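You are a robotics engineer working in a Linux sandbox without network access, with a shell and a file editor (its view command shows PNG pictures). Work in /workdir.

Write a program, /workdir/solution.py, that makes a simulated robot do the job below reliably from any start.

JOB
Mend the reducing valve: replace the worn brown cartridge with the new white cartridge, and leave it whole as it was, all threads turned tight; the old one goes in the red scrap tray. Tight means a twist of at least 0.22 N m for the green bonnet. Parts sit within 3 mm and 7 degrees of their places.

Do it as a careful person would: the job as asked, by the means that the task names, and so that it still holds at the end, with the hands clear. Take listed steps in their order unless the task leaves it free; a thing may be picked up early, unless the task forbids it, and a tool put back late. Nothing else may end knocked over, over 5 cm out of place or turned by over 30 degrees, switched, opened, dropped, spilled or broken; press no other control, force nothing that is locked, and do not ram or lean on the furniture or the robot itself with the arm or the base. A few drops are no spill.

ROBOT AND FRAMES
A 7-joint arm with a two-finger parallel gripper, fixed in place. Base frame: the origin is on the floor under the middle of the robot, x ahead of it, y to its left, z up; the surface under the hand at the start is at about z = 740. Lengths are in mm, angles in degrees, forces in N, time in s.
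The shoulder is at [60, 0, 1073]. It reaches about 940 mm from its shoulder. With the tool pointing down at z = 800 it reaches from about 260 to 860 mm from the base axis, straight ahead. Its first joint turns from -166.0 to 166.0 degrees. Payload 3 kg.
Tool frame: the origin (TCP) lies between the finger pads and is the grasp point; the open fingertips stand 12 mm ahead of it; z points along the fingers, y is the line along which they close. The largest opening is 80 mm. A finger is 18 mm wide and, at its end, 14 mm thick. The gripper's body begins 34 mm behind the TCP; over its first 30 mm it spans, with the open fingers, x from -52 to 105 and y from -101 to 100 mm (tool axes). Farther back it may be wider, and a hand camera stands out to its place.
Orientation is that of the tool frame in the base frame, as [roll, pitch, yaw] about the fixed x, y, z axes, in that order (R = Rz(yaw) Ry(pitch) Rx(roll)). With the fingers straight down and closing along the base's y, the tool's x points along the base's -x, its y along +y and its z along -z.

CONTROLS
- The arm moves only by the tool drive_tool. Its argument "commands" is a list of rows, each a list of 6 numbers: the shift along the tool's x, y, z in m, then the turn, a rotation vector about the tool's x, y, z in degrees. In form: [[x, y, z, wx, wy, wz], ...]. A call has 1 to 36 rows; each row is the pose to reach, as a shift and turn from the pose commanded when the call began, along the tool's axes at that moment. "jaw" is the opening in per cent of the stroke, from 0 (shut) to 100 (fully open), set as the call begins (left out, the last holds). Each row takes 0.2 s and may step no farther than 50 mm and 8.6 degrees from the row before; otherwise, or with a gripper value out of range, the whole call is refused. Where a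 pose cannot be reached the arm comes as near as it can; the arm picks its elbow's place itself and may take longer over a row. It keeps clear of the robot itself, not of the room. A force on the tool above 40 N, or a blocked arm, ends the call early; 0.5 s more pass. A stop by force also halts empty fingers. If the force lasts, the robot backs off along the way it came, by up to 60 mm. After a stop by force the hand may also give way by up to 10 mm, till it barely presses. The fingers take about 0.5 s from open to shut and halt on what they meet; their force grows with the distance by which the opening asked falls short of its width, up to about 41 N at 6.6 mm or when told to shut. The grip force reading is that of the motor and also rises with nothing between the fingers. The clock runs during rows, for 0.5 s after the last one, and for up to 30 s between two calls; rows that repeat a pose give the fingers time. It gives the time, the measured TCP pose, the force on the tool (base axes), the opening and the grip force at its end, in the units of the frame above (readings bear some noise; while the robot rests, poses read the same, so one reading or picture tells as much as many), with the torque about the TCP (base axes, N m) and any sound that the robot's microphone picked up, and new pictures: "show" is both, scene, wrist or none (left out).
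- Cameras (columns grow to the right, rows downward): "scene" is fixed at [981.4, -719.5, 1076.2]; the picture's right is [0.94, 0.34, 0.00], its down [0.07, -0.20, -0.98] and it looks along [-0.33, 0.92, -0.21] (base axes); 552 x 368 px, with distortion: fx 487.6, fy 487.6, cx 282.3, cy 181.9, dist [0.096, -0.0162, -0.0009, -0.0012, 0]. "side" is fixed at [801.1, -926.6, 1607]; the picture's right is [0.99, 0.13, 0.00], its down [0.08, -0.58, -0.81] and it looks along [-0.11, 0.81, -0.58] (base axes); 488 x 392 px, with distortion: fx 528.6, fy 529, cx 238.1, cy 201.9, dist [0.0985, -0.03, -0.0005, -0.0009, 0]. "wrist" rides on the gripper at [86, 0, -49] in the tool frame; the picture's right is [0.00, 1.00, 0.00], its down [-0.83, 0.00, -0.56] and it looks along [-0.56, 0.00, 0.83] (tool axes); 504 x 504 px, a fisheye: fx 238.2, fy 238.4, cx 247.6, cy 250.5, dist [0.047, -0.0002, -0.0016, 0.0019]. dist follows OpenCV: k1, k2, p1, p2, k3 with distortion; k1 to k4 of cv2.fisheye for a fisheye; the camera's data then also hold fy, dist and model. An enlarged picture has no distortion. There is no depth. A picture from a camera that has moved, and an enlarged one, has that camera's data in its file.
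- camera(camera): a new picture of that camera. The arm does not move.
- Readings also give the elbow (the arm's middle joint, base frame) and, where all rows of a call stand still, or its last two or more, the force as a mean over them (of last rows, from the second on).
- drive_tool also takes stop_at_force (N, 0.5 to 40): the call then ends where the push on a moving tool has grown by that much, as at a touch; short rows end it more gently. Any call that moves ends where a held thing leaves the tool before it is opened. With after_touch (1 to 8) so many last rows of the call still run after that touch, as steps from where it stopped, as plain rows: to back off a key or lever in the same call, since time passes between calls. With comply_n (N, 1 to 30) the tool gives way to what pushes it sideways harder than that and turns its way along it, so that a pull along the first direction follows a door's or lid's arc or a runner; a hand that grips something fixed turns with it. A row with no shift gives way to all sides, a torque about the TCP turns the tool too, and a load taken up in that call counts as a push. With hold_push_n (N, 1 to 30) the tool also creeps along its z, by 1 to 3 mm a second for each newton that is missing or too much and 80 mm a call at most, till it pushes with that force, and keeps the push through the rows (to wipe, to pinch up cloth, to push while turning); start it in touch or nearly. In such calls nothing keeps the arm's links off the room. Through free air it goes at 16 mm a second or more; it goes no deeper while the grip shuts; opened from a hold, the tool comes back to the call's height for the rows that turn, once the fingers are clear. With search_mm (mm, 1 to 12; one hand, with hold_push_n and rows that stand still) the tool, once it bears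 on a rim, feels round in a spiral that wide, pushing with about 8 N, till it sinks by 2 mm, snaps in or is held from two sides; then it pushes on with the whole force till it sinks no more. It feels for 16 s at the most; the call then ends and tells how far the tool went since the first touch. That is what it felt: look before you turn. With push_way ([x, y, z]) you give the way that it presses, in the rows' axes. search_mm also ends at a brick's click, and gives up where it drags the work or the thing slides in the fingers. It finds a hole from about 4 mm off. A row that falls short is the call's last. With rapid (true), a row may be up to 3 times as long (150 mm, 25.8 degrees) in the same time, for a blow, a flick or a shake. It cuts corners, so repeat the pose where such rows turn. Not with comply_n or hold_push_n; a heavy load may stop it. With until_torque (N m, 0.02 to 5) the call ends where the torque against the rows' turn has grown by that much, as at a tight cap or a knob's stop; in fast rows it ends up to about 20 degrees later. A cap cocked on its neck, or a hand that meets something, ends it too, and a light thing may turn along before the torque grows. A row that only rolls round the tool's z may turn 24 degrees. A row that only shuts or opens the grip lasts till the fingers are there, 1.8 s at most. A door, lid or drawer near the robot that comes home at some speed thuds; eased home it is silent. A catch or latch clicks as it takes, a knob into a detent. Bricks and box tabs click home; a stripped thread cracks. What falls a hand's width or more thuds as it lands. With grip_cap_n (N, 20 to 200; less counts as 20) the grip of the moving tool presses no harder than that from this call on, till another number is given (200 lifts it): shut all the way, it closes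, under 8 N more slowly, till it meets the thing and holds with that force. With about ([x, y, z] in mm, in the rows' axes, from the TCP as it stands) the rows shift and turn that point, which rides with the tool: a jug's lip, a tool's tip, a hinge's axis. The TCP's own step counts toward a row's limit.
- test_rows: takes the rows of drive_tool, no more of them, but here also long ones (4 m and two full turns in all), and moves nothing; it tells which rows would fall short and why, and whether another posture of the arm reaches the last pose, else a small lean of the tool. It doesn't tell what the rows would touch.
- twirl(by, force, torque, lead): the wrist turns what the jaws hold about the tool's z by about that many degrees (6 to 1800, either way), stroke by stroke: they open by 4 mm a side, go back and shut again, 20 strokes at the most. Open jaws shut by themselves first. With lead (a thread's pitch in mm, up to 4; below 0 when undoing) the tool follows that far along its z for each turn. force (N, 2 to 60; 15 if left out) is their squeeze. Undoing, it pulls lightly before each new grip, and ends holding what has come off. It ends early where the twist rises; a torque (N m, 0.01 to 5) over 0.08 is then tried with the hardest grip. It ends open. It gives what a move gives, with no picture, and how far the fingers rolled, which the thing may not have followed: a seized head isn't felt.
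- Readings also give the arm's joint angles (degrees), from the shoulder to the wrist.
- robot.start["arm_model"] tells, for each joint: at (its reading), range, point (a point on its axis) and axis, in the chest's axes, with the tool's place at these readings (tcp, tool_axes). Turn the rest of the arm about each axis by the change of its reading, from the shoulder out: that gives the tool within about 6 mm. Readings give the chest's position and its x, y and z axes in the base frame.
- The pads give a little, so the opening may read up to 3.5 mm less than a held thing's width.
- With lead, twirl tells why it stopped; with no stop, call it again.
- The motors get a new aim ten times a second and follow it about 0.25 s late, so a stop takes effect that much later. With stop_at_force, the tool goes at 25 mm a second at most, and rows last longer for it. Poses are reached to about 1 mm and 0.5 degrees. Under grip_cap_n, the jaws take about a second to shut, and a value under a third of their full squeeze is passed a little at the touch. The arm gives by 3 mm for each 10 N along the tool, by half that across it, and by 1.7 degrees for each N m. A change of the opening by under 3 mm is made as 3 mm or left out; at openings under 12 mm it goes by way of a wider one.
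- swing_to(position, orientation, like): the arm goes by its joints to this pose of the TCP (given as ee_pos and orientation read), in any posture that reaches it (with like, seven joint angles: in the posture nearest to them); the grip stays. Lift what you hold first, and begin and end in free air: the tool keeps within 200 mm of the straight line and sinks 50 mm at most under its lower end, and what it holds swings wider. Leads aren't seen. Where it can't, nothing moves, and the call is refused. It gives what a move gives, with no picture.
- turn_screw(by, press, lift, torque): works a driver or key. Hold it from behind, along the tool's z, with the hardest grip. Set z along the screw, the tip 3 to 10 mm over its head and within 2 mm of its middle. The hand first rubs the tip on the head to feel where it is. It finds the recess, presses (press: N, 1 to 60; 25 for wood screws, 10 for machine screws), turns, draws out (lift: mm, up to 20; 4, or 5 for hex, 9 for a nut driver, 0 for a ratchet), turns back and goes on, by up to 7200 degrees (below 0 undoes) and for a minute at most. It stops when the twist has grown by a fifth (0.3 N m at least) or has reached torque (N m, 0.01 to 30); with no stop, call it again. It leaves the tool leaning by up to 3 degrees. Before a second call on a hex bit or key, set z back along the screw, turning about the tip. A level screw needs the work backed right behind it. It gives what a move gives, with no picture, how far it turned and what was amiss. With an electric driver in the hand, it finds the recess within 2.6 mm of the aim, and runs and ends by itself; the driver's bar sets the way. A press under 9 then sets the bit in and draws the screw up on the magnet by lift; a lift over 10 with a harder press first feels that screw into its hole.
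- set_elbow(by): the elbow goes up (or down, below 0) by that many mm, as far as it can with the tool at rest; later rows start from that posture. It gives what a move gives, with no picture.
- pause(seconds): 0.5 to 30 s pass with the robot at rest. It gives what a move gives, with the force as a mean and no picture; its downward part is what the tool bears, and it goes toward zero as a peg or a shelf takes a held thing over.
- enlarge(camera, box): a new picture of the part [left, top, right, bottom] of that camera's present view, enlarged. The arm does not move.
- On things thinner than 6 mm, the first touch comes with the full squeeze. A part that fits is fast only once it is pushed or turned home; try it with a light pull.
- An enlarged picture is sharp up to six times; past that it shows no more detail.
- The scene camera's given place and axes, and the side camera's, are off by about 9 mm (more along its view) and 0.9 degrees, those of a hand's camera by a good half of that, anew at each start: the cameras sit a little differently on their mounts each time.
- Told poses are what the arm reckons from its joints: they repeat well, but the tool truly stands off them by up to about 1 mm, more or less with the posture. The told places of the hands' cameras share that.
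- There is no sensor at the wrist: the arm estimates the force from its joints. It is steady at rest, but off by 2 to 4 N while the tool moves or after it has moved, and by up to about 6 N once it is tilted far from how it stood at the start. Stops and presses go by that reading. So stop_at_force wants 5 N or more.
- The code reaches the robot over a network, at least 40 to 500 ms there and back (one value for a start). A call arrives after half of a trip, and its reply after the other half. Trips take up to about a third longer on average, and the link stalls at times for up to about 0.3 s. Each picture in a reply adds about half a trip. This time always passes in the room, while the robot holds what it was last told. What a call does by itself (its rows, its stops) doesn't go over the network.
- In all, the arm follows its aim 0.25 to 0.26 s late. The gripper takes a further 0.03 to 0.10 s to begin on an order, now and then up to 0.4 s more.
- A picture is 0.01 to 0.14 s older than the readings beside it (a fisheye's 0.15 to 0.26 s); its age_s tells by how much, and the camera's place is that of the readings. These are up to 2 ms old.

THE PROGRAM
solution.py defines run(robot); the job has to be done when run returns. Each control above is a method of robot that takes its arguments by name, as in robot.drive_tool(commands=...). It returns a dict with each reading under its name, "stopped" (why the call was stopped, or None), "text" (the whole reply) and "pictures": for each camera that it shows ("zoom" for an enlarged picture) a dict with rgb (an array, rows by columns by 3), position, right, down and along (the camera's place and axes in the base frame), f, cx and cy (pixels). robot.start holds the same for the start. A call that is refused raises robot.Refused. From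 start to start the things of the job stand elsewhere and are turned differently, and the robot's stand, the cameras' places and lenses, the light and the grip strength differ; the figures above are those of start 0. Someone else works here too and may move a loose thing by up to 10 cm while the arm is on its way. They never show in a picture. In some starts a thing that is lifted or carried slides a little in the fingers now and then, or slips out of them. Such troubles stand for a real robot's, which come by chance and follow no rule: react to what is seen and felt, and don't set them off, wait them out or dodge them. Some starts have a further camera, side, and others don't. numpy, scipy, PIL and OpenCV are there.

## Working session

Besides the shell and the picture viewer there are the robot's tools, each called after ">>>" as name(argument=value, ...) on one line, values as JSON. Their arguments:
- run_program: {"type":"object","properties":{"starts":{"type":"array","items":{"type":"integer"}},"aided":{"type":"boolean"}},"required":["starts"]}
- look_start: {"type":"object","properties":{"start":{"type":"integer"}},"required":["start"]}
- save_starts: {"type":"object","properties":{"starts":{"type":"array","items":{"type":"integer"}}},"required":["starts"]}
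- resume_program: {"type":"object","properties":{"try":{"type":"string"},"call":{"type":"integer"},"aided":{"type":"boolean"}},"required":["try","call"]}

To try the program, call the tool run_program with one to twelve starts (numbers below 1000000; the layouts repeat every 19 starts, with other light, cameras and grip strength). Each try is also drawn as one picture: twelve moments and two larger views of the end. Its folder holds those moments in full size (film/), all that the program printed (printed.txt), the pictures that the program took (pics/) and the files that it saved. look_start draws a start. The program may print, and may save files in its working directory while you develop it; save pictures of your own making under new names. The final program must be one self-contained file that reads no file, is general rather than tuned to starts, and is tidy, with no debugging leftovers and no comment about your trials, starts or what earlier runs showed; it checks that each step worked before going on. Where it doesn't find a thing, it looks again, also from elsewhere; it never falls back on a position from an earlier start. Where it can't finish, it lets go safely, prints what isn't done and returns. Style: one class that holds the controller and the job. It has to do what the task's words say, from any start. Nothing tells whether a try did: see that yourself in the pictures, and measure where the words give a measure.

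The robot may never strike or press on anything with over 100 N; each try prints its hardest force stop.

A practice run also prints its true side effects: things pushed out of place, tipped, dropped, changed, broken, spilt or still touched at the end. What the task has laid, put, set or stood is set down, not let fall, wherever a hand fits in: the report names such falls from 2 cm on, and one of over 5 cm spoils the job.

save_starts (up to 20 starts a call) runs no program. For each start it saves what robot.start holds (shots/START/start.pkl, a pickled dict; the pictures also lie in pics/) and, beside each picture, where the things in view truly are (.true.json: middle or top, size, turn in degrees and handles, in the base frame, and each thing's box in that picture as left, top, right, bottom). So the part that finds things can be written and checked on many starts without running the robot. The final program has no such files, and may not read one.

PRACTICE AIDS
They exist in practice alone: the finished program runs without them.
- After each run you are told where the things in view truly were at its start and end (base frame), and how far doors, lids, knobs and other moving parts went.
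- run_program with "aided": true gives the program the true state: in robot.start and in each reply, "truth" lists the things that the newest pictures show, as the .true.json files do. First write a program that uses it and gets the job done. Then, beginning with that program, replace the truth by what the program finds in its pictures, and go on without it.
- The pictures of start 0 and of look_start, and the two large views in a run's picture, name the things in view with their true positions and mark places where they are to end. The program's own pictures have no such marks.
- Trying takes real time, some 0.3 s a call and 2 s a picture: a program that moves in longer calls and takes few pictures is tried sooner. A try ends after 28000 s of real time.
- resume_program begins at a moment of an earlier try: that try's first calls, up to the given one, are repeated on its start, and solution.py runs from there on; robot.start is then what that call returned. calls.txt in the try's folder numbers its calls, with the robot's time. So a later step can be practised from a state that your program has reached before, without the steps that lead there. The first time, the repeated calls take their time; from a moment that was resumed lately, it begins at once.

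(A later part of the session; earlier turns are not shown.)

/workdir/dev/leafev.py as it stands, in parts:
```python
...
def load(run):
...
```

```bash
cd /workdir; cat dev/debug.py; cat dev/build.sh; cat dev/y2.py dev/y3.py; ls; ls runs 2>/dev/null | tail -30
```

```text
import time as _t, traceback as _tb, pickle as _pk
np.set_printoptions(precision=1,suppress=True,linewidth=200)
TN=dict(worn='worn brown cartridge',new='white cartridge',slip='blue slip ring',spring='steel spring',cup='brass spring cup',bonnet='green bonnet',scale='yellow scale ring',knob='red setting knob',body='reducing valve body',tray='red scrap tray',leaflet='leaflet')
class Spy:
    def __init__(s,r,log):
        s.r=r; s.start=r.start; s.Refused=r.Refused; s.T={}; s.n=0; s.log=log; s.t=0; s.fresh=set(); s.last=None
    def __getattr__(s,name):
        f=getattr(s.r,name)
        def g(**kw):
            o=f(**kw); s.n+=1; s.t=o.get('time',s.t)
            if o.get('truth'): s.fresh=set()
            for t in o.get('truth') or []:
                if 'centre' not in t: continue
                old=s.T.get(t['name']); s.T[t['name']]=t; s.fresh.add(t['name'])
                if old and t['name'] in (TN['body'],TN['tray'],TN['leaflet']) and (np.abs(np.subtract(old['centre'],t['centre'])).max()>1 or abs(old['yaw']-t['yaw'])>1): s.log('!! MOVED',t['name'],old['centre'],old['yaw'],t['centre'],t['yaw'])
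            heard=[l for l in o['text'].split('\n') if 'heard' in l or 'out of reach' in l]
            if name=='drive_tool' and (o['stopped'] or heard or 'until_torque' in kw):
                s.log('   drive',{k:v for k,v in kw.items() if k!='commands'},len(kw['commands']),o['ee_pos'],o['orientation'],'F',o['force'],'M',o['moment'],'gap',o['finger_gap'],o['finger_force'],(o['stopped'] or '')[8:75],heard)
            return o
        return g
def _slim(v): return Record(**{k:x for k,x in vars(v).items() if k not in('lab','edges','stripes')})
class Debug(ValveRepair):
    def __init__(s,robot):
        s.f=open('log.txt','w'); s.k=0
        super().__init__(Spy(robot,s.log))
    def log(s,*a): print('%3d %4.0f'%(s.robot.n,s.robot.t),*a,file=s.f,flush=True)
    def tr(s,name):
        t=s.robot.T.get(TN[name])
        if not t: return None
        return np.array([*t['centre'][:2],t['foot_top_z'][0]]),t['tilt'],TN[name] in s.robot.fresh
    def trs(s,name,est=None):
        t=s.tr(name)
        if t is None: return ''
        return 'true %s tilt %s%s'%(t[0],t[1],'' if t[2] else ' (old)')+('' if est is None else ' ERR %s'%(est-t[0]))
    def est(s,part,foot,axis):
        return np.array([*(foot+axis*part.height/2)[:2],foot[2]+s.underside(part,axis)])
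    def fit(s,views,profiles,pose,*a,**k):
        v,sc=super().fit(views,profiles,pose,*a,**k)
        s.lastfit=(views,profiles,pose(v),sc); return v,sc
    def keep(s,tag):
        views,profiles,(foot,axes,mount),sc=s.lastfit
        ims=[]
        for i,view in enumerate(views):
            im=view.rgb.copy(); P,_=s.outline(view,profiles,foot,axes)
            if len(P):
                for u in s.project(view,foot+P@axes.T,mount)[::2]: cv2.circle(im,(int(u[0]*16),int(u[1]*16)),12,(0,255,255),-1,cv2.LINE_AA,4)
            ims.append(cv2.resize(im,(500,500)))
        cv2.imwrite('f%03d_%s.jpg'%(s.robot.n,tag),np.hstack(ims)[...,::-1])
    def solve_mount(s,views):
        ok=super().solve_mount(views); s.log('mount',s.mount,ok,'score %.2f'%s.lastfit[3],s.trs('body',s.point(s.valve))); return ok
    def calibrate(s):
        r=super().calibrate(); s.log('calibrated',r,'floor %.1f'%s.floor); return r
    def locate(s,views,profiles,foot,axis=UP,*a,**k):
        r=super().locate(views,profiles,foot,axis,*a,**k)
        names=[n for n,p in s.parts.items() if p is profiles] or ['body']
        e=r[0] if names[0]=='body' else s.est(s.parts[names[0]],r[0],axis)
        s.log(' locate',names[0],len(views),r[0],'shift',r[0]-foot,'score %.2f'%r[1],s.trs(names[0],e)); s.keep(names[0]); return r
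    def any_pose(s,views,part,middle):
        t0=_t.process_time(); sc,foot,axis=r=super().any_pose(views,part,middle)
        s.log(' pose',part.name,'at',middle,'->',foot,'slope %.0f head %.0f score %.2f'%(s.slope(axis),s.heading(axis),sc),s.trs(part.name,s.est(part,foot,axis)),'cpu %.1f'%(_t.process_time()-t0))
        s.lastfit=(views,part,(foot,s.frame(axis),None),sc); s.keep('pose_'+part.name)
        _pk.dump(dict(views=[_slim(v) for v in views],part=part.name,middle=middle,mount=s.mount,grey=s.grey,floor=s.floor,eye=s.eye,sight=s.sight,truth=s.robot.T.get(TN[part.name]),fresh=TN[part.name] in s.robot.fresh,result=r,T=dict(s.robot.T),valve=s.valve,table=np.packbits(s.table),stack=[p.name for p in s.stack]),open('e%03d_%s.pkl'%(s.robot.n,part.name),'wb'))
        return r
    def sightings(s,views,part):
        r=super().sightings(views,part); s.log(' sightings',part.name,*r,s.trs(part.name))
        if s.first_views is not None: _pk.dump(dict(views=views,first=s.first_views,part=part.name,mount=s.mount,grey=s.grey,floor=s.floor,eye=s.eye,sight=s.sight,T=dict(s.robot.T),valve=s.valve,table=s.table,feet={n:p.foot for n,p in s.parts.items()}),open('s%03d_%s.pkl'%(s.robot.n,part.name),'wb'))
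        return r
    def look_at_hold(s,*a,**k):
        h=s.hold.foot.copy(); part=s.held
        try: r=super().look_at_hold(*a,**k)
        finally:
            v=s.lastfit[0][0]; s.keep('hold_'+part.name); f,ax=s.held_pose(v.pos,v.rot)
            s.log(' hold',part.name,h,'->',s.hold.foot,'score %.2f'%s.lastfit[3],'gap',s.reading['finger_gap'],s.trs(part.name,s.est(part,f,ax)))
        return r
    def grip(s,part,width):
        r=super().grip(part,width); s.log(' grip',part.name,r,s.reading['finger_gap'],s.reading['finger_force'],'F',s.reading['force'],'off',s.tcp-s.pos,'q',s.reading['joint angles']); return r
    def stroke(s,turn,*a,**k):
        r=super().stroke(turn,*a,**k); s.log('  stroke',round(turn),r,'F',s.reading['force'],'M',s.reading['moment'],'off',s.tcp-s.pos); return r
    def take(s,part,g):
        s.log(' take',part.name,part.foot+g.offset,'rating %.1f room %.1f yaw %.0f lean %.0f w %.1f open %.0f sq %d pr %d'%(g.rating,g.room,g.yaw,g.lean,g.width,g.opening,g.square,g.proper))
        super().take(part,g); s.log('  holds',s.hold.foot,s.hold.axis,'lean %.0f'%s.hold.lean,s.hold.proper)
def _wrap(name):
    def w(s,*a,**k):
        s.log(name.upper(),*[x.name if isinstance(x,Record) and hasattr(x,'name') else np.round(x,1) for x in a if not isinstance(x,(list,tuple)) and x is not None])
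        try: return getattr(ValveRepair,name)(s,*a,**k)
        except Exception as e:
            s.log('!! in',name,type(e).__name__,e)
            if not isinstance(e,RuntimeError) and type(e) is not LookupError: s.log(_tb.format_exc())
            raise
    setattr(Debug,name,w)
for _n in ('pull_off','find','examine','pick','set_down','seat','secure','park','scrap','survey','take_stock','measure_valve','let_go','press'):
    if hasattr(ValveRepair,_n): _wrap(_n)
JOB=Debug
def run(robot):
    t0=_t.time(); j=JOB(robot)
    try: j.run()
    except Exception: j.log(_tb.format_exc()); print('EXC',_tb.format_exc()[-120:]); j.robot.pause(seconds=2); j.robot.camera(camera='wrist'); j.robot.camera(camera='scene'); [j.log(n,j.trs(n)) for n in TN]
    if len(j.stack)<7 or 'worn' in [p.name for p in j.stack]: j.robot.pause(seconds=2); j.robot.camera(camera='wrist'); j.robot.camera(camera='scene'); [j.log(n,j.trs(n)) for n in TN]
    j.log('END real %.0f cpu %.0f'%(_t.time()-t0,_t.process_time()))
#!/bin/bash
cd /workdir; if [ "$1" = final ]; then cp src.py solution.py; else cat src.py dev/debug.py $1 > solution.py; fi; python3 -m py_compile solution.py && echo built
class Drop(Debug):
    """Dev harness: lets each part fall once, at a random point of its carry."""
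    def __init__(s,robot):
        super().__init__(robot); s.rng=np.random.default_rng(int(abs(np.sum(robot.start['joint angles']))*1000)+SEED); s.dropped=set(); s.infollow=False; s.early={n:s.rng.random()<.5 for n in PARTS}
    def follow(s,*a,**k):
        s.infollow=True
        try: super().follow(*a,**k)
        finally: s.infollow=False
    def drive(s,poses,**k):
        p=s.held; r=s.rng
        if p and s.infollow and p.name not in s.dropped and len(poses)>5 and s.hold.proper and (s.early[p.name] or p.name=='worn' or s.parts['worn'] not in s.stack) and r.random()<len(poses)*RATE.get(p.name,RATE['*']):
            i=r.integers(1,len(poses)-1); pos,yaw,lean=poses[i]
            low=s.held_pose(pos,s.tool_axes(yaw,lean))[0][2]-s.floor
            if low>MINH and (s.apart(pos,s.valve)>3 or low>s.stack_top()+5):
                s.dropped.add(p.name); s.infollow=False; L=lean+r.uniform(-LEAN,LEAN)
                Debug.drive(s,poses[:i]+[(pos,yaw,(L+lean)/2),(pos,yaw,L)])
                s.log('DROP',p.name,pos,'foot %.0f d %.0f lean %.0f'%(low,s.apart(pos,s.valve),L))
                s.jaws(s.opening+10); s.held=p; s.reading['finger_gap']=0; s.let_go()
                raise RuntimeError('harness drop')
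        return super().drive(poses,**k)
    def work(s):
        row=0
        for _ in range(400):
            try:
                if not s.step(): return
            except RuntimeError as e:
                row=0 if 'harness' in str(e) else row+1; s.shaken=True
                if row>9: raise
JOB=Drop; SEED=0; LEAN=10; MINH=40; RATE={'*':1/30}
class Drop(Debug):
    """Dev harness: lays chosen parts on their side at random places."""
    def __init__(s,robot):
        super().__init__(robot); s.rng=np.random.default_rng(int(abs(np.sum(robot.start['joint angles']))*1000)+SEED); s.left=dict(TIMES)
    def drop(s):
        p=s.held; s.left[p.name]-=1; r=s.rng; posts=s.obstacles()
        for _ in range(400):
            way=s.axes(r.uniform(0,360))[:2,0]; d=r.uniform(70,200); place=s.valve+way*d
            if s.read_chart(s.table,np.array([[place,place+way*70,place+[70,0],place-[70,0],place+[0,70],place-[0,70]]])).min()>.9 and 380<s.apart(place,SHOULDER)<720 and (s.apart(posts,place)-posts[:,2]).min()>p.size/2: break
        yaw=s.azimuth(place)+r.uniform(-20,110); lean=r.choice([-60,-50,42])
        s.log('DROP',p.name,place,'foot 0 d %.0f lean %d'%(d,lean))
        s.hover(s.carry_pose(s.point(place,r.uniform(20,40)),yaw,lean)[0],yaw,lean); s.jaws(p.width+20)
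        p.foot=None; p.hint=s.point(s.pos,p.height/2); s.robot.pause(seconds=2); s.rise(30)
        raise RuntimeError('harness drop')
    def park(s):
        if s.left.get(s.held.name) and s.hold.proper: s.drop()
        super().park()
    def seat(s,part):
        if s.left.get(part.name): s.drop()
        super().seat(part)
    def work(s):
        row=0
        for _ in range(400):
            try:
                if not s.step(): return
            except RuntimeError as e:
                row=0 if 'harness' in str(e) else row+1; s.shaken=True
                if row>7: raise
JOB=Drop; SEED=0; TIMES=dict(spring=2)
__pycache__
dev
pics
runs
shots
solution.py
src.py
start0
041_start122
041_start123
041_start124
041_start125
041_start126
041_start127
041_start128
042_start120
042_start122
042_start123
042_start124
042_start126
042_start128
043_start129
043_start130
043_start131
043_start132
043_start133
043_start134
043_start135
043_start136
043_start137
043_start138
043_start139
043_start140
044_start130
044_start133
044_start137
044_start139
044_start140
```

```bash
cd /workdir/runs/043_start130 && ls; cat printed.txt; sed -n 160,262p calls.txt | cut -c1-220; ls pics | tail -60 | tr '\n' ' '
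```

```text
calls.txt
film
film.png
pics
printed.txt
solution.py
Setback: the new cartridge slipped.
Setback: the new cartridge slipped.
Not done, as the new cartridge was not found. Not yet in place: new cartridge, slip ring, spring, spring cup, bonnet, scale ring, setting knob.
160 365.9 s drive_tool
161 370.2 s drive_tool
162 371.3 s drive_tool
163 373.4 s drive_tool
164 375.1 s drive_tool
165 375.2 s enlarge
166 378.5 s drive_tool
167 378.7 s camera
168 384.5 s drive_tool
169 387.1 s drive_tool
170 387.3 s enlarge
171 389.1 s drive_tool
172 390.6 s drive_tool
173 391.7 s drive_tool
174 393.0 s drive_tool
175 398.7 s drive_tool
176 399.8 s drive_tool
177 401.9 s drive_tool
178 403.8 s drive_tool
179 405.2 s drive_tool
180 406.3 s drive_tool
181 410.2 s drive_tool
182 412.5 s drive_tool
183 412.6 s enlarge
184 415.9 s drive_tool
185 416.1 s enlarge
186 419.1 s drive_tool
187 419.2 s enlarge
188 424.4 s drive_tool
189 427.0 s drive_tool
190 427.1 s enlarge
191 428.6 s drive_tool
192 430.1 s drive_tool
193 431.2 s drive_tool
194 436.9 s drive_tool
195 438.0 s drive_tool
196 440.1 s drive_tool
197 442.3 s drive_tool
198 443.2 s drive_tool
199 444.3 s drive_tool
200 448.4 s drive_tool
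201 450.7 s drive_tool
202 450.8 s enlarge
203 453.9 s drive_tool
204 454.0 s enlarge
205 457.1 s drive_tool
206 457.2 s enlarge
207 466.3 s drive_tool
208 473.0 s drive_tool
209 473.2 s camera
210 476.2 s drive_tool
211 476.4 s camera
212 479.6 s drive_tool
213 479.8 s camera
214 487.4 s drive_tool
215 487.6 s enlarge
216 491.2 s drive_tool
217 491.4 s enlarge
218 495.0 s drive_tool
219 495.2 s enlarge
220 505.5 s drive_tool
221 507.6 s drive_tool
222 507.8 s enlarge
223 510.8 s drive_tool
224 511.0 s enlarge
225 514.0 s drive_tool
226 514.2 s enlarge
227 523.7 s drive_tool
228 523.9 s enlarge
229 526.9 s drive_tool
230 527.1 s enlarge
231 530.1 s drive_tool
232 530.3 s enlarge
233 539.5 s drive_tool
234 539.7 s enlarge
235 542.7 s drive_tool
236 542.9 s enlarge
237 545.9 s drive_tool
238 546.1 s enlarge
239 558.0 s drive_tool
240 560.1 s drive_tool
241 560.2 s enlarge
242 563.5 s drive_tool
243 563.6 s enlarge
244 566.9 s drive_tool
245 569.0 s drive_tool
246 569.1 s enlarge
247 575.2 s drive_tool
248 583.6 s drive_tool
249 585.2 s drive_tool
250 585.4 s camera
251 588.6 s drive_tool
252 588.8 s camera
253 592.0 s drive_tool
254 592.2 s camera
255 600.4 s drive_tool
256 602.5 s drive_tool
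257 602.7 s enlarge
258 605.7 s drive_tool
259 605.9 s enlarge
260 608.9 s drive_tool
261 609.1 s enlarge
262 620.8 s drive_tool
311_zoom.json 311_zoom.png 314_zoom.json 314_zoom.png 316_zoom.json 316_zoom.png 318_zoom.json 318_zoom.png 320_zoom.json 320_zoom.png 324_zoom.json 324_zoom.png 326_zoom.json 326_zoom.png 328_zoom.json 328_zoom.png 330_zoom.json 330_zoom.png 333_zoom.json 333_zoom.png 336_zoom.json 336_zoom.png 340_wrist.json 340_wrist.png 342_wrist.json 342_wrist.png 344_wrist.json 344_wrist.png 346_wrist.json 346_wrist.png 349_zoom.json 349_zoom.png 351_zoom.json 351_zoom.png 354_zoom.json 354_zoom.png 357_zoom.json 357_zoom.png 359_zoom.json 359_zoom.png 361_zoom.json 361_zoom.png 363_zoom.json 363_zoom.png 365_zoom.json 365_zoom.png 367_zoom.json 367_zoom.png 370_zoom.json 370_zoom.png 373_zoom.json 373_zoom.png 375_zoom.json 375_zoom.png 377_zoom.json 377_zoom.png 379_zoom.json 379_zoom.png 381_zoom.json 381_zoom.png 
```

```bash
cd /workdir/runs/044_start130 && grep -n -i -A8 "PICK new" log.txt | cut -c1-220 | head -60; cat printed.txt
```

```text
94:170  376 PICK new
95-173  385  locate new 1 [857.9 -72.4 749.7] shift [-0.2 -1.3  0. ] score 0.81 true [858. -72. 749.] tilt 0 ERR [-0.1 -0.4  0.7]
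96-173  385  take new [857.9 -72.4 797.7] rating 6.8 room 12.0 yaw 40 lean 15 w 13.0 open 33 sq 1 pr 1
97-179  398  grip new True 12.9 37.2 F [-1.6, -0.3, 0.2] off [-0.4 -0.5 -0.3] q [-15.0, 63.6, 12.9, 63.5, -0.2, 43.7, -49.9]
98-179  398   holds [11.8  0.  46.2] [-0.3  0.  -1. ] lean 15 False
99-180  400 PARK
100-180  400 SET_DOWN [775.  -25.  749.7] 43.0 15.0
101-183  411    drive {'stop_at_force': 7.0} 22 [774.6, -26.2, 797.1] [180.0, 14.9, -137.0] F [-0.4, -0.4, 2.1] M [0.04, 0.17, 0.15] gap 12.9 37.3 in row 13: the force on the tool changed by as much as was asked; t []
102-187  416  locate new 1 [774.6 -25.4 749.7] shift [-0.4 -0.4  0. ] score 0.79 true [775. -25. 749.] tilt 0 ERR [-0.4 -0.4  0.7]
103:187  416 PICK new
104-189  419  locate new 1 [774.6 -25.2 749.7] shift [ 0.   0.2 -0. ] score 0.80 true [775. -25. 749.] tilt 0 ERR [-0.4 -0.2  0.7]
105-189  419  take new [774.6 -25.2 797.7] rating 12.0 room 12.0 yaw 43 lean 0 w 13.0 open 33 sq 1 pr 1
106-195  428  grip new True 12.9 37.0 F [0.0, 2.1, 0.0] off [ 0.  -0.1 -0.4] q [-7.7, 50.0, 6.9, 84.7, -7.4, 45.5, -41.0]
107-195  428   holds [-0.1  0.  47.6] [ 0.  0. -1.] lean 0 True
108-196  430 SEAT new
109-199  436  locate body 1 [667.  210.  749.7] shift [-0.5  0.4  0. ] score 0.51 true [667. 210. 749.] tilt 0 ERR [-0.  -0.   0.7]
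110-200  436  hold new [-0.1  0.  47.6] -> [-0.1  0.  47.9] score 0.54 gap 12.9 true [667. 209. 842.] tilt 1 ERR [0.4 1.  0.7]
111-204  447 FIND new
Setback: the fingers missed the slip ring.
Done: the new cartridge is in, the valve is whole and tight, and the worn one is in the tray.
```

```bash
cd /workdir && cat > solution.py <<'E'
def run(robot):
    print(robot.start['text'][:900])
    o = robot.drive_tool(commands=[[0,0,0,0,0,0]], show='wrist')
    print(o['text'][:700])
    print([t for t in o.get('truth',[]) if 'white' in t['name']])
E
```

```text
(no output)
```

>>> resume_program(try="043_start130", call=177, aided=true)

```text
start 130: the program ran to its end; ended at 403 s after 1 calls; force stops 0; side effects: rv cartridge is still touched; picture: runs/045_start130/film.png
truly, at the start (base frame, mm): reducing valve body middle [667.0, 210.0, 788.0], turned -77.0 degrees; white cartridge middle [858.0, -72.0, 775.0], turned 75.0 degrees; yellow scale ring middle [667.0, 210.0, 898.0], turned -77.0 degrees; green bonnet middle [667.0, 210.0, 864.0], turned -77.0 degrees; red setting knob middle [667.0, 210.0, 913.0], turned -77.0 degrees; red scrap tray top [536.0, 390.0, 753.0], turned -48.0 degrees
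truly, at the end (base frame, mm): reducing valve body middle [667.0, 210.0, 788.0], turned -77.0 degrees; white cartridge middle [858.0, -72.0, 797.0], turned 76.0 degrees; blue slip ring middle [826.0, 38.0, 754.0], turned -63.0 degrees; steel spring middle [562.0, 174.0, 767.0], turned -108.0 degrees; brass spring cup middle [738.0, 38.0, 759.0], turned -33.0 degrees; yellow scale ring middle [524.0, 238.0, 753.0], turned -174.0 degrees; green bonnet middle [812.0, 137.0, 798.0], turned -160.0 degrees; red setting knob middle [800.0, 213.0, 759.0], turned 55.0 degrees; worn brown cartridge middle [536.0, 393.0, 779.0], turned -55.0 degrees; red scrap tray top [536.0, 390.0, 753.0], turned -48.0 degrees; grey kitting board middle [787.0, 254.0, 744.0], turned -48.0 degrees
time: 401.9
ee_pos: [858.0, -72.2, 819.4]
orientation: [179.9, 15.0, -139.9]
force: [1.3, -0.7, -3.2]
moment: [0.13, 0.22, 0.02]
finger_gap: 12.9
finger_force: 36.7
joint angles: [-15.4, 61.3, 13.3, 64.3, -0.2, 45.4, -49.9]
elbow: [370.0, -65.0, 1154.0]
joints allow a turn about the tool's z of: [180.0, -180.0]
chest position: [0.0, 0.1, 1072.9]
chest axes: [[1.0, 0.0, 0.0], [0.0, 1.0, 0.0], [0.0, 0.0, 1.0]]
time: 402.7
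ee_pos: [858.1, -72.2, 819.3]
orientation: [179.9, 15.0, -139.9]
force: [1.3, -0.8, -3.2]
mean force: [1.33, -0.77, -3.13]
moment: [0.15, 0.22, 0.02]
finger_gap: 12.9
finger_force: 36.9
joint angles: [-15.4, 61.4, 13.3, 64.3, -0.2, 45.4, -49.8]
elbow: [370.0, -65.0, 1154.0]
joints allow a turn about the tool's z of: [180.0, -180.0]
chest position: [0.0, 0.1, 1072.9]
chest axes: [[1.0, 0.0, 0.0], [0.0, 1.0, 0.0], [0.0, 0.0, 1.0]]
[{'name': 'white cartridge', 'centre': [858.0, -72.0, 797.0], 'size': [45.0, 45.0, 52.0], 'yaw': 76.0, 'tilt': 1, 'foot_top_z': [770.0, 823.0]}]
```

>>> resume_program(try="043_start130", call=178, aided=true)

```text
start 130: the program ran to its end; ended at 406 s after 1 calls; force stops 0; side effects: rv cartridge is still touched; picture: runs/046_start130/film.png
truly, at the start (base frame, mm): reducing valve body middle [667.0, 210.0, 788.0], turned -77.0 degrees; white cartridge middle [858.0, -72.0, 775.0], turned 75.0 degrees; yellow scale ring middle [667.0, 210.0, 898.0], turned -77.0 degrees; green bonnet middle [667.0, 210.0, 864.0], turned -77.0 degrees; red setting knob middle [667.0, 210.0, 913.0], turned -77.0 degrees; red scrap tray top [536.0, 390.0, 753.0], turned -48.0 degrees
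truly, at the end (base frame, mm): reducing valve body middle [667.0, 210.0, 788.0], turned -77.0 degrees; white cartridge middle [788.0, -25.0, 882.0], turned 78.0 degrees; blue slip ring middle [826.0, 38.0, 754.0], turned -63.0 degrees; steel spring middle [562.0, 174.0, 767.0], turned -108.0 degrees; brass spring cup middle [738.0, 38.0, 759.0], turned -33.0 degrees; yellow scale ring middle [524.0, 238.0, 753.0], turned -174.0 degrees; green bonnet middle [812.0, 137.0, 798.0], turned -160.0 degrees; red setting knob middle [800.0, 213.0, 759.0], turned 55.0 degrees; worn brown cartridge middle [536.0, 393.0, 779.0], turned -55.0 degrees; red scrap tray top [536.0, 390.0, 753.0], turned -48.0 degrees; grey kitting board middle [787.0, 254.0, 744.0], turned -48.0 degrees
time: 405.2
ee_pos: [787.8, -25.2, 904.9]
orientation: [-179.8, 15.1, -136.9]
force: [1.3, -0.3, -1.2]
mean force: [1.16, -0.2, -1.15]
moment: [0.16, 0.21, 0.13]
finger_gap: 12.9
finger_force: 36.9
joint angles: [-17.5, 38.5, 16.4, 92.8, 1.6, 39.6, -49.6]
elbow: [314.1, -55.1, 1270.9]
joints allow a turn about the tool's z of: [190.0, -180.0]
chest position: [0.0, 0.1, 1072.9]
chest axes: [[1.0, 0.0, 0.0], [0.0, 1.0, 0.0], [0.0, 0.0, 1.0]]
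time: 406.1
ee_pos: [787.9, -25.2, 904.8]
orientation: [-179.8, 15.1, -136.9]
force: [1.3, -0.2, -1.2]
mean force: [1.26, -0.22, -1.22]
moment: [0.14, 0.2, 0.1]
finger_gap: 12.9
finger_force: 37.3
joint angles: [-17.5, 38.5, 16.4, 92.8, 1.6, 39.6, -49.6]
elbow: [314.1, -55.1, 1270.9]
joints allow a turn about the tool's z of: [190.0, -180.0]
chest position: [0.0, 0.1, 1072.9]
chest axes: [[1.0, 0.0, 0.0], [0.0, 1.0, 0.0], [0.0, 0.0, 1.0]]
[{'name': 'white cartridge', 'centre': [788.0, -25.0, 882.0], 'size': [45.0, 45.0, 52.0], 'yaw': 78.0, 'tilt': 1, 'foot_top_z': [856.0, 909.0]}]
```

>>> resume_program(try="043_start130", call=197, aided=true)

```text
start 130: the program ran to its end; ended at 445 s after 1 calls; force stops 0; side effects: rv cartridge is still touched; picture: runs/047_start130/film.png
truly, at the start (base frame, mm): reducing valve body middle [667.0, 210.0, 788.0], turned -77.0 degrees; white cartridge middle [858.0, -72.0, 775.0], turned 75.0 degrees; yellow scale ring middle [667.0, 210.0, 898.0], turned -77.0 degrees; green bonnet middle [667.0, 210.0, 864.0], turned -77.0 degrees; red setting knob middle [667.0, 210.0, 913.0], turned -77.0 degrees; red scrap tray top [536.0, 390.0, 753.0], turned -48.0 degrees
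truly, at the end (base frame, mm): reducing valve body middle [667.0, 210.0, 788.0], turned -77.0 degrees; white cartridge middle [748.0, -23.0, 871.0], turned 44.0 degrees; blue slip ring middle [826.0, 38.0, 754.0], turned -63.0 degrees; steel spring middle [562.0, 174.0, 767.0], turned -108.0 degrees; brass spring cup middle [738.0, 38.0, 759.0], turned -33.0 degrees; yellow scale ring middle [524.0, 238.0, 753.0], turned -174.0 degrees; green bonnet middle [812.0, 137.0, 798.0], turned -160.0 degrees; red setting knob middle [800.0, 213.0, 759.0], turned 55.0 degrees; worn brown cartridge middle [536.0, 393.0, 779.0], turned -55.0 degrees; red scrap tray top [536.0, 390.0, 753.0], turned -48.0 degrees; grey kitting board middle [787.0, 254.0, 744.0], turned -48.0 degrees
time: 444.1
ee_pos: [748.5, -21.9, 904.9]
orientation: [-180.0, 14.8, -136.9]
force: [2.2, -0.8, -0.1]
moment: [0.18, 0.26, 0.07]
finger_gap: 1.8
finger_force: 36.7
joint angles: [-23.8, 33.2, 22.4, 103.4, -1.6, 35.6, -47.6]
elbow: [289.0, -67.0, 1296.0]
joints allow a turn about the tool's z of: [190.0, -190.0]
chest position: [0.0, 0.1, 1072.9]
chest axes: [[1.0, 0.0, 0.0], [0.0, 1.0, 0.0], [0.0, 0.0, 1.0]]
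time: 445.0
ee_pos: [748.6, -21.8, 904.6]
orientation: [-180.0, 14.8, -136.9]
force: [2.5, -0.8, 0.1]
mean force: [2.42, -0.86, 0.0]
moment: [0.18, 0.28, 0.06]
finger_gap: 1.8
finger_force: 36.9
joint angles: [-23.8, 33.2, 22.4, 103.4, -1.6, 35.5, -47.6]
elbow: [289.0, -67.0, 1296.0]
joints allow a turn about the tool's z of: [190.0, -190.0]
chest position: [0.0, 0.1, 1072.9]
chest axes: [[1.0, 0.0, 0.0], [0.0, 1.0, 0.0], [0.0, 0.0, 1.0]]
[{'name': 'white cartridge', 'centre': [748.0, -23.0, 871.0], 'size': [45.0, 45.0, 52.0], 'yaw': 44.0, 'tilt': 87, 'foot_top_z': [838.0, 903.0]}]
```

```bash
cd /workdir && ls runs/043_start130/pics | grep png | sed -n '40,100p' | tr '\n' ' '; cat dev/mont.py; python3 - <<'E'
import json,glob
for f in sorted(glob.glob('runs/043_start130/pics/*.json'))[:200]:
    d=json.load(open(f))
    n=int(f.split('/')[-1][:3])
    if 160<n<262: print(f.split('/')[-1],{k:v for k,v in d.items() if k in('position','along','f')})
E
```

```text
253_wrist.png 255_zoom.png 258_zoom.png 260_zoom.png 263_zoom.png 265_zoom.png 267_zoom.png 270_zoom.png 272_zoom.png 274_zoom.png 276_zoom.png 278_zoom.png 280_zoom.png 284_zoom.png 286_zoom.png 289_zoom.png 293_wrist.png 296_wrist.png 298_wrist.png 301_zoom.png 303_zoom.png 305_zoom.png 309_zoom.png 311_zoom.png 314_zoom.png 316_zoom.png 318_zoom.png 320_zoom.png 324_zoom.png 326_zoom.png 328_zoom.png 330_zoom.png 333_zoom.png 336_zoom.png 340_wrist.png 342_wrist.png 344_wrist.png 346_wrist.png 349_zoom.png 351_zoom.png 354_zoom.png 357_zoom.png 359_zoom.png 361_zoom.png 363_zoom.png 365_zoom.png 367_zoom.png 370_zoom.png 373_zoom.png 375_zoom.png 377_zoom.png 379_zoom.png 381_zoom.png import sys
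from PIL import Image, ImageDraw
def mont(files,out,cols=3,size=500):
    rows=(len(files)+cols-1)//cols
    ims=[Image.open(f).convert('RGB') for f in files]
    for i,m in enumerate(ims):
        k=size/max(m.size); ims[i]=m.resize((int(m.width*k),int(m.height*k)),Image.LANCZOS)
    h=max(m.height for m in ims)
    M=Image.new('RGB',(cols*size,rows*h))
    for i,m in enumerate(ims):
        ImageDraw.Draw(m).text((3,3),files[i].split('/')[-1],fill=(255,255,0))
        M.paste(m,((i%cols)*size,(i//cols)*h))
    M.save(out)
if __name__=='__main__':
    mont(sys.argv[4:],sys.argv[1],int(sys.argv[2]),int(sys.argv[3]))
164_zoom.json {'position': [491.4, 126.2, 867.6], 'along': [0.4638, 0.3213, -0.8256], 'f': 834.7}
166_zoom.json {'position': [629.4, 131.4, 945.6], 'along': [0.2448, 0.5113, -0.8238], 'f': 711.5}
182_zoom.json {'position': [807.7, -45.6, 860.2], 'along': [0.1152, 0.5511, -0.8264], 'f': 750.6}
184_zoom.json {'position': [629.3, 132.3, 946.2], 'along': [0.2468, 0.5115, -0.823], 'f': 711.5}
193_wrist.json {'position': [553.8, 362.6, 988.2], 'along': [-0.359, 0.4377, -0.8243], 'f': 238.2}
201_zoom.json {'position': [527.5, 307.6, 888.5], 'along': [0.0536, 0.5607, -0.8262], 'f': 707.3}
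203_wrist.json {'position': [558.5, 365.2, 987.9], 'along': [-0.3621, 0.4334, -0.8253], 'f': 238.2}
206_zoom.json {'position': [785.5, -132.4, 860.1], 'along': [0.5768, 0.4899, -0.6537], 'f': 632.4}
221_zoom.json {'position': [794.7, 19.0, 890.1], 'along': [0.1492, -0.5389, -0.829], 'f': 651.2}
223_zoom.json {'position': [756.2, -125.2, 889.9], 'along': [0.3955, 0.4015, -0.8261], 'f': 649.0}
225_zoom.json {'position': [899.4, -85.8, 890.2], 'along': [-0.5426, 0.144, -0.8275], 'f': 489.7}
228_zoom.json {'position': [784.1, -132.8, 860.9], 'along': [0.5819, 0.4847, -0.653], 'f': 641.3}
241_zoom.json {'position': [793.5, 20.6, 889.7], 'along': [0.1486, -0.5435, -0.8262], 'f': 607.9}
243_zoom.json {'position': [755.2, -123.8, 889.7], 'along': [0.3962, 0.4003, -0.8263], 'f': 615.9}
245_zoom.json {'position': [899.2, -84.2, 889.7], 'along': [-0.5459, 0.1429, -0.8256], 'f': 608.6}
249_wrist.json {'position': [373.2, 314.8, 1168.1], 'along': [0.3987, 0.3945, -0.8279], 'f': 238.2}
251_wrist.json {'position': [476.7, 151.8, 1168.4], 'along': [0.5277, 0.1957, -0.8266], 'f': 238.2}
253_wrist.json {'position': [501.8, -37.9, 1168.2], 'along': [0.5592, -0.05, -0.8276], 'f': 238.2}
255_zoom.json {'position': [675.1, 401.9, 959.8], 'along': [0.4084, -0.3827, -0.8287], 'f': 889.2}
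258_zoom.json {'position': [717.6, 259.8, 920.0], 'along': [0.13, 0.5462, -0.8274], 'f': 723.2}
260_zoom.json {'position': [820.1, 368.4, 945.1], 'along': [-0.5378, -0.1616, -0.8274], 'f': 778.4}
```

```bash
cd /workdir && cat runs/043_start139/printed.txt | uniq -c; ls runs/043_start139/pics | grep png | tr '\n' ' '; grep -c . runs/043_start139/calls.txt; cat runs/043_start137/printed.txt | uniq -c
```

```text
      1 Setback: the spring is not at its place.
     14 Setback: the fingers missed the spring cup.
      1 Not done, as the fingers missed the spring cup. Not yet in place: spring cup, bonnet, scale ring, setting knob.
000_scene.png 000_side.png 000_wrist.png 003_wrist.png 006_wrist.png 008_wrist.png 011_zoom.png 013_zoom.png 016_zoom.png 018_zoom.png 026_zoom.png 029_zoom.png 031_zoom.png 034_zoom.png 051_zoom.png 054_zoom.png 072_zoom.png 074_zoom.png 128_zoom.png 131_zoom.png 145_zoom.png 148_zoom.png 162_zoom.png 165_zoom.png 180_zoom.png 183_zoom.png 192_wrist.png 200_zoom.png 202_wrist.png 206_zoom.png 215_zoom.png 216_zoom.png 222_zoom.png 224_zoom.png 226_zoom.png 241_zoom.png 249_zoom.png 250_zoom.png 257_zoom.png 259_zoom.png 261_zoom.png 264_zoom.png 267_zoom.png 271_zoom.png 273_zoom.png 276_zoom.png 286_zoom.png 287_zoom.png 293_zoom.png 296_zoom.png 298_zoom.png 301_zoom.png 311_zoom.png 312_zoom.png 318_zoom.png 320_zoom.png 322_zoom.png 324_zoom.png 334_zoom.png 335_zoom.png 342_zoom.png 344_zoom.png 346_zoom.png 360_zoom.png 363_zoom.png 365_zoom.png 367_zoom.png 370_wrist.png 372_wrist.png 374_wrist.png 376_zoom.png 379_zoom.png 381_zoom.png 383_zoom.png 395_wrist.png 397_wrist.png 399_wrist.png 401_zoom.png 404_zoom.png 406_zoom.png 409_zoom.png 411_zoom.png 413_zoom.png 415_zoom.png 427_wrist.png 429_wrist.png 431_wrist.png 433_zoom.png 436_zoom.png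 438_zoom.png 440_zoom.png 442_zoom.png 444_zoom.png 447_zoom.png 458_wrist.png 460_wrist.png 462_wrist.png 465_zoom.png 468_zoom.png 470_zoom.png 472_zoom.png 474_zoom.png 476_zoom.png 478_zoom.png 490_wrist.png 492_wrist.png 494_wrist.png 496_zoom.png 499_zoom.png 501_zoom.png 503_zoom.png 505_zoom.png 507_zoom.png 511_zoom.png 520_wrist.png 522_wrist.png 524_wrist.png 526_zoom.png 529_zoom.png 531_zoom.png 534_zoom.png 536_zoom.png 538_zoom.png 540_zoom.png 550_wrist.png 552_wrist.png 554_wrist.png 557_zoom.png 560_zoom.png 562_zoom.png 564_zoom.png 566_zoom.png 568_zoom.png 571_zoom.png 580_wrist.png 582_wrist.png 584_wrist.png 587_zoom.png 590_zoom.png 592_zoom.png 594_zoom.png 596_zoom.png 598_zoom.png 600_zoom.png 608_wrist.png 610_wrist.png 612_wrist.png 615_zoom.png 618_zoom.png 620_zoom.png 622_zoom.png 624_zoom.png 626_zoom.png 628_zoom.png 637_wrist.png 639_wrist.png 641_wrist.png 643_zoom.png 647_zoom.png 649_zoom.png 651_zoom.png 653_zoom.png 655_zoom.png 657_zoom.png 667_wrist.png 669_wrist.png 671_wrist.png 673_zoom.png 677_zoom.png 679_zoom.png 681_zoom.png 683_zoom.png 685_zoom.png 687_zoom.png 698_wrist.png 700_wrist.png 702_wrist.png 705_zoom.png 708_zoom.png 710_zoom.png 712_zoom.png 714_zoom.png 716_zoom.png 718_zoom.png 728_wrist.png 730_wrist.png 732_wrist.png 734_zoom.png 738_zoom.png 740_zoom.png 742_zoom.png 744_zoom.png 746_zoom.png 748_zoom.png 759_wrist.png 761_wrist.png 763_wrist.png 765_zoom.png 768_zoom.png 770_zoom.png 773_zoom.png 775_zoom.png 777_zoom.png 780_zoom.png 725
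      1 Setback: the setting knob slipped.
      7 Setback: the fingers missed the setting knob.
      1 Setback: the setting knob slipped.
      2 Setback: the fingers missed the setting knob.
      1 Done: the new cartridge is in, the valve is whole and tight, and the worn one is in the tray.
```

View /workdir/runs/043_start139/film.png

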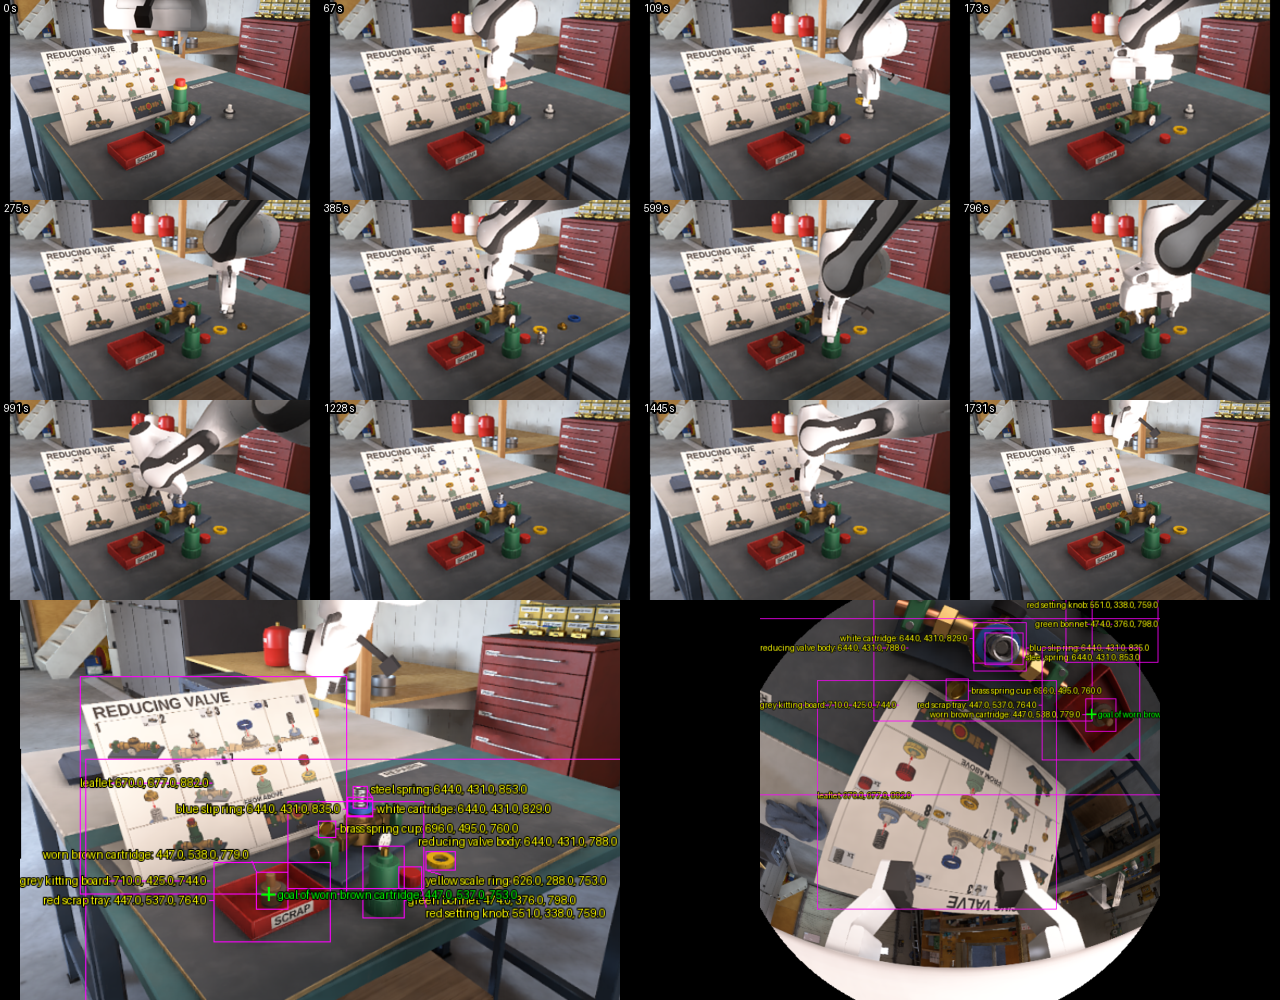

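```bash
cd /workdir/runs/043_start139/pics && python3 ../../../dev/mont.py /tmp/m.png 4 340 318_zoom.png 324_zoom.png 334_zoom.png 335_zoom.png 342_zoom.png 344_zoom.png 346_zoom.png 360_zoom.png 363_zoom.png 365_zoom.png 367_zoom.png 372_wrist.png 376_zoom.png 379_zoom.png 381_zoom.png 383_zoom.png 401_zoom.png 404_zoom.png 406_zoom.png 409_zoom.png
```

```text
(no output)
```

View /tmp/m.png

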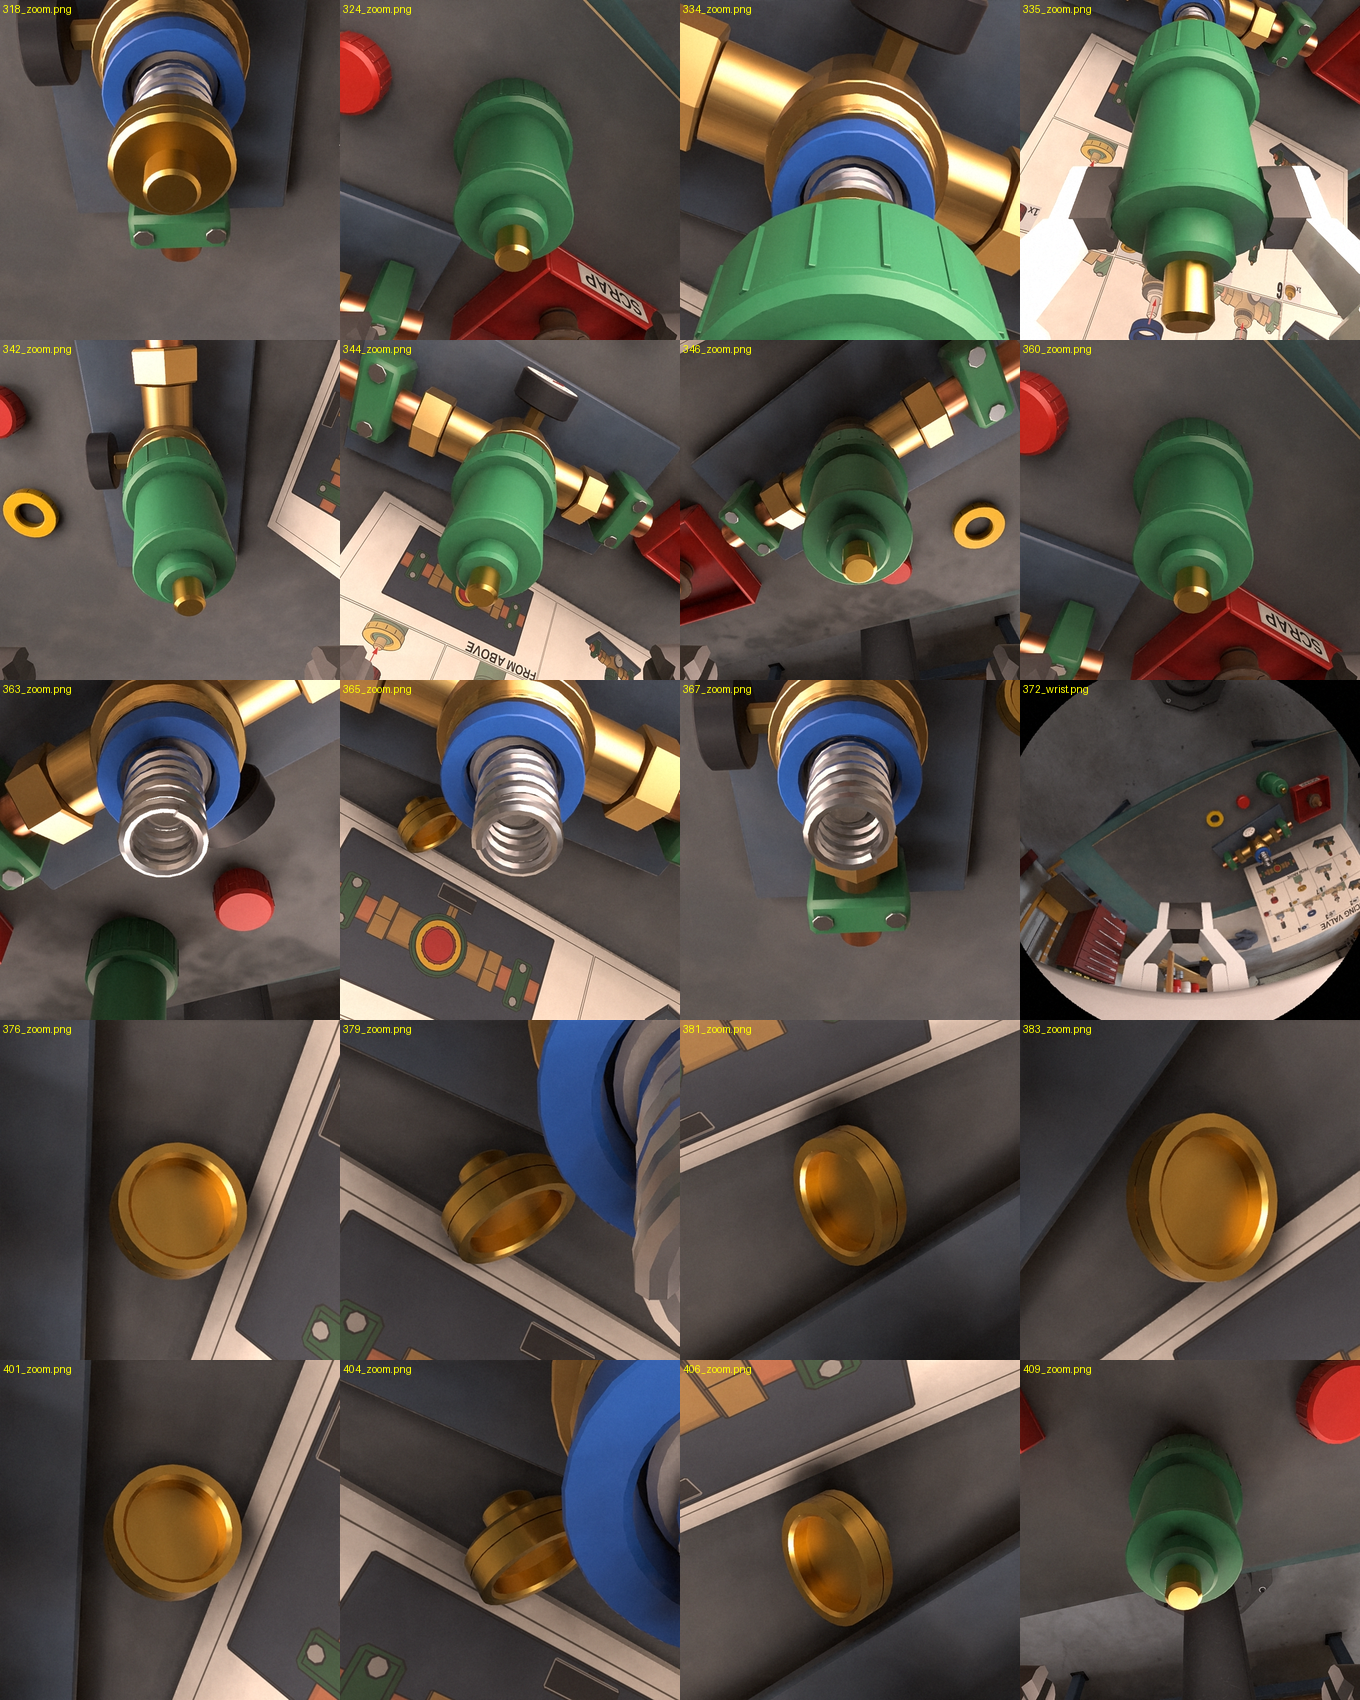

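>>> save_starts(starts=[139,137,133,140])

```text
shots/139: start.pkl, pics/000_scene.true.json, pics/000_wrist.true.json, pics/000_side.true.json
shots/137: start.pkl, pics/000_scene.true.json, pics/000_wrist.true.json, pics/000_side.true.json
shots/133: start.pkl, pics/000_scene.true.json, pics/000_wrist.true.json, pics/000_side.true.json
shots/140: start.pkl, pics/000_scene.true.json, pics/000_wrist.true.json, pics/000_side.true.json
```

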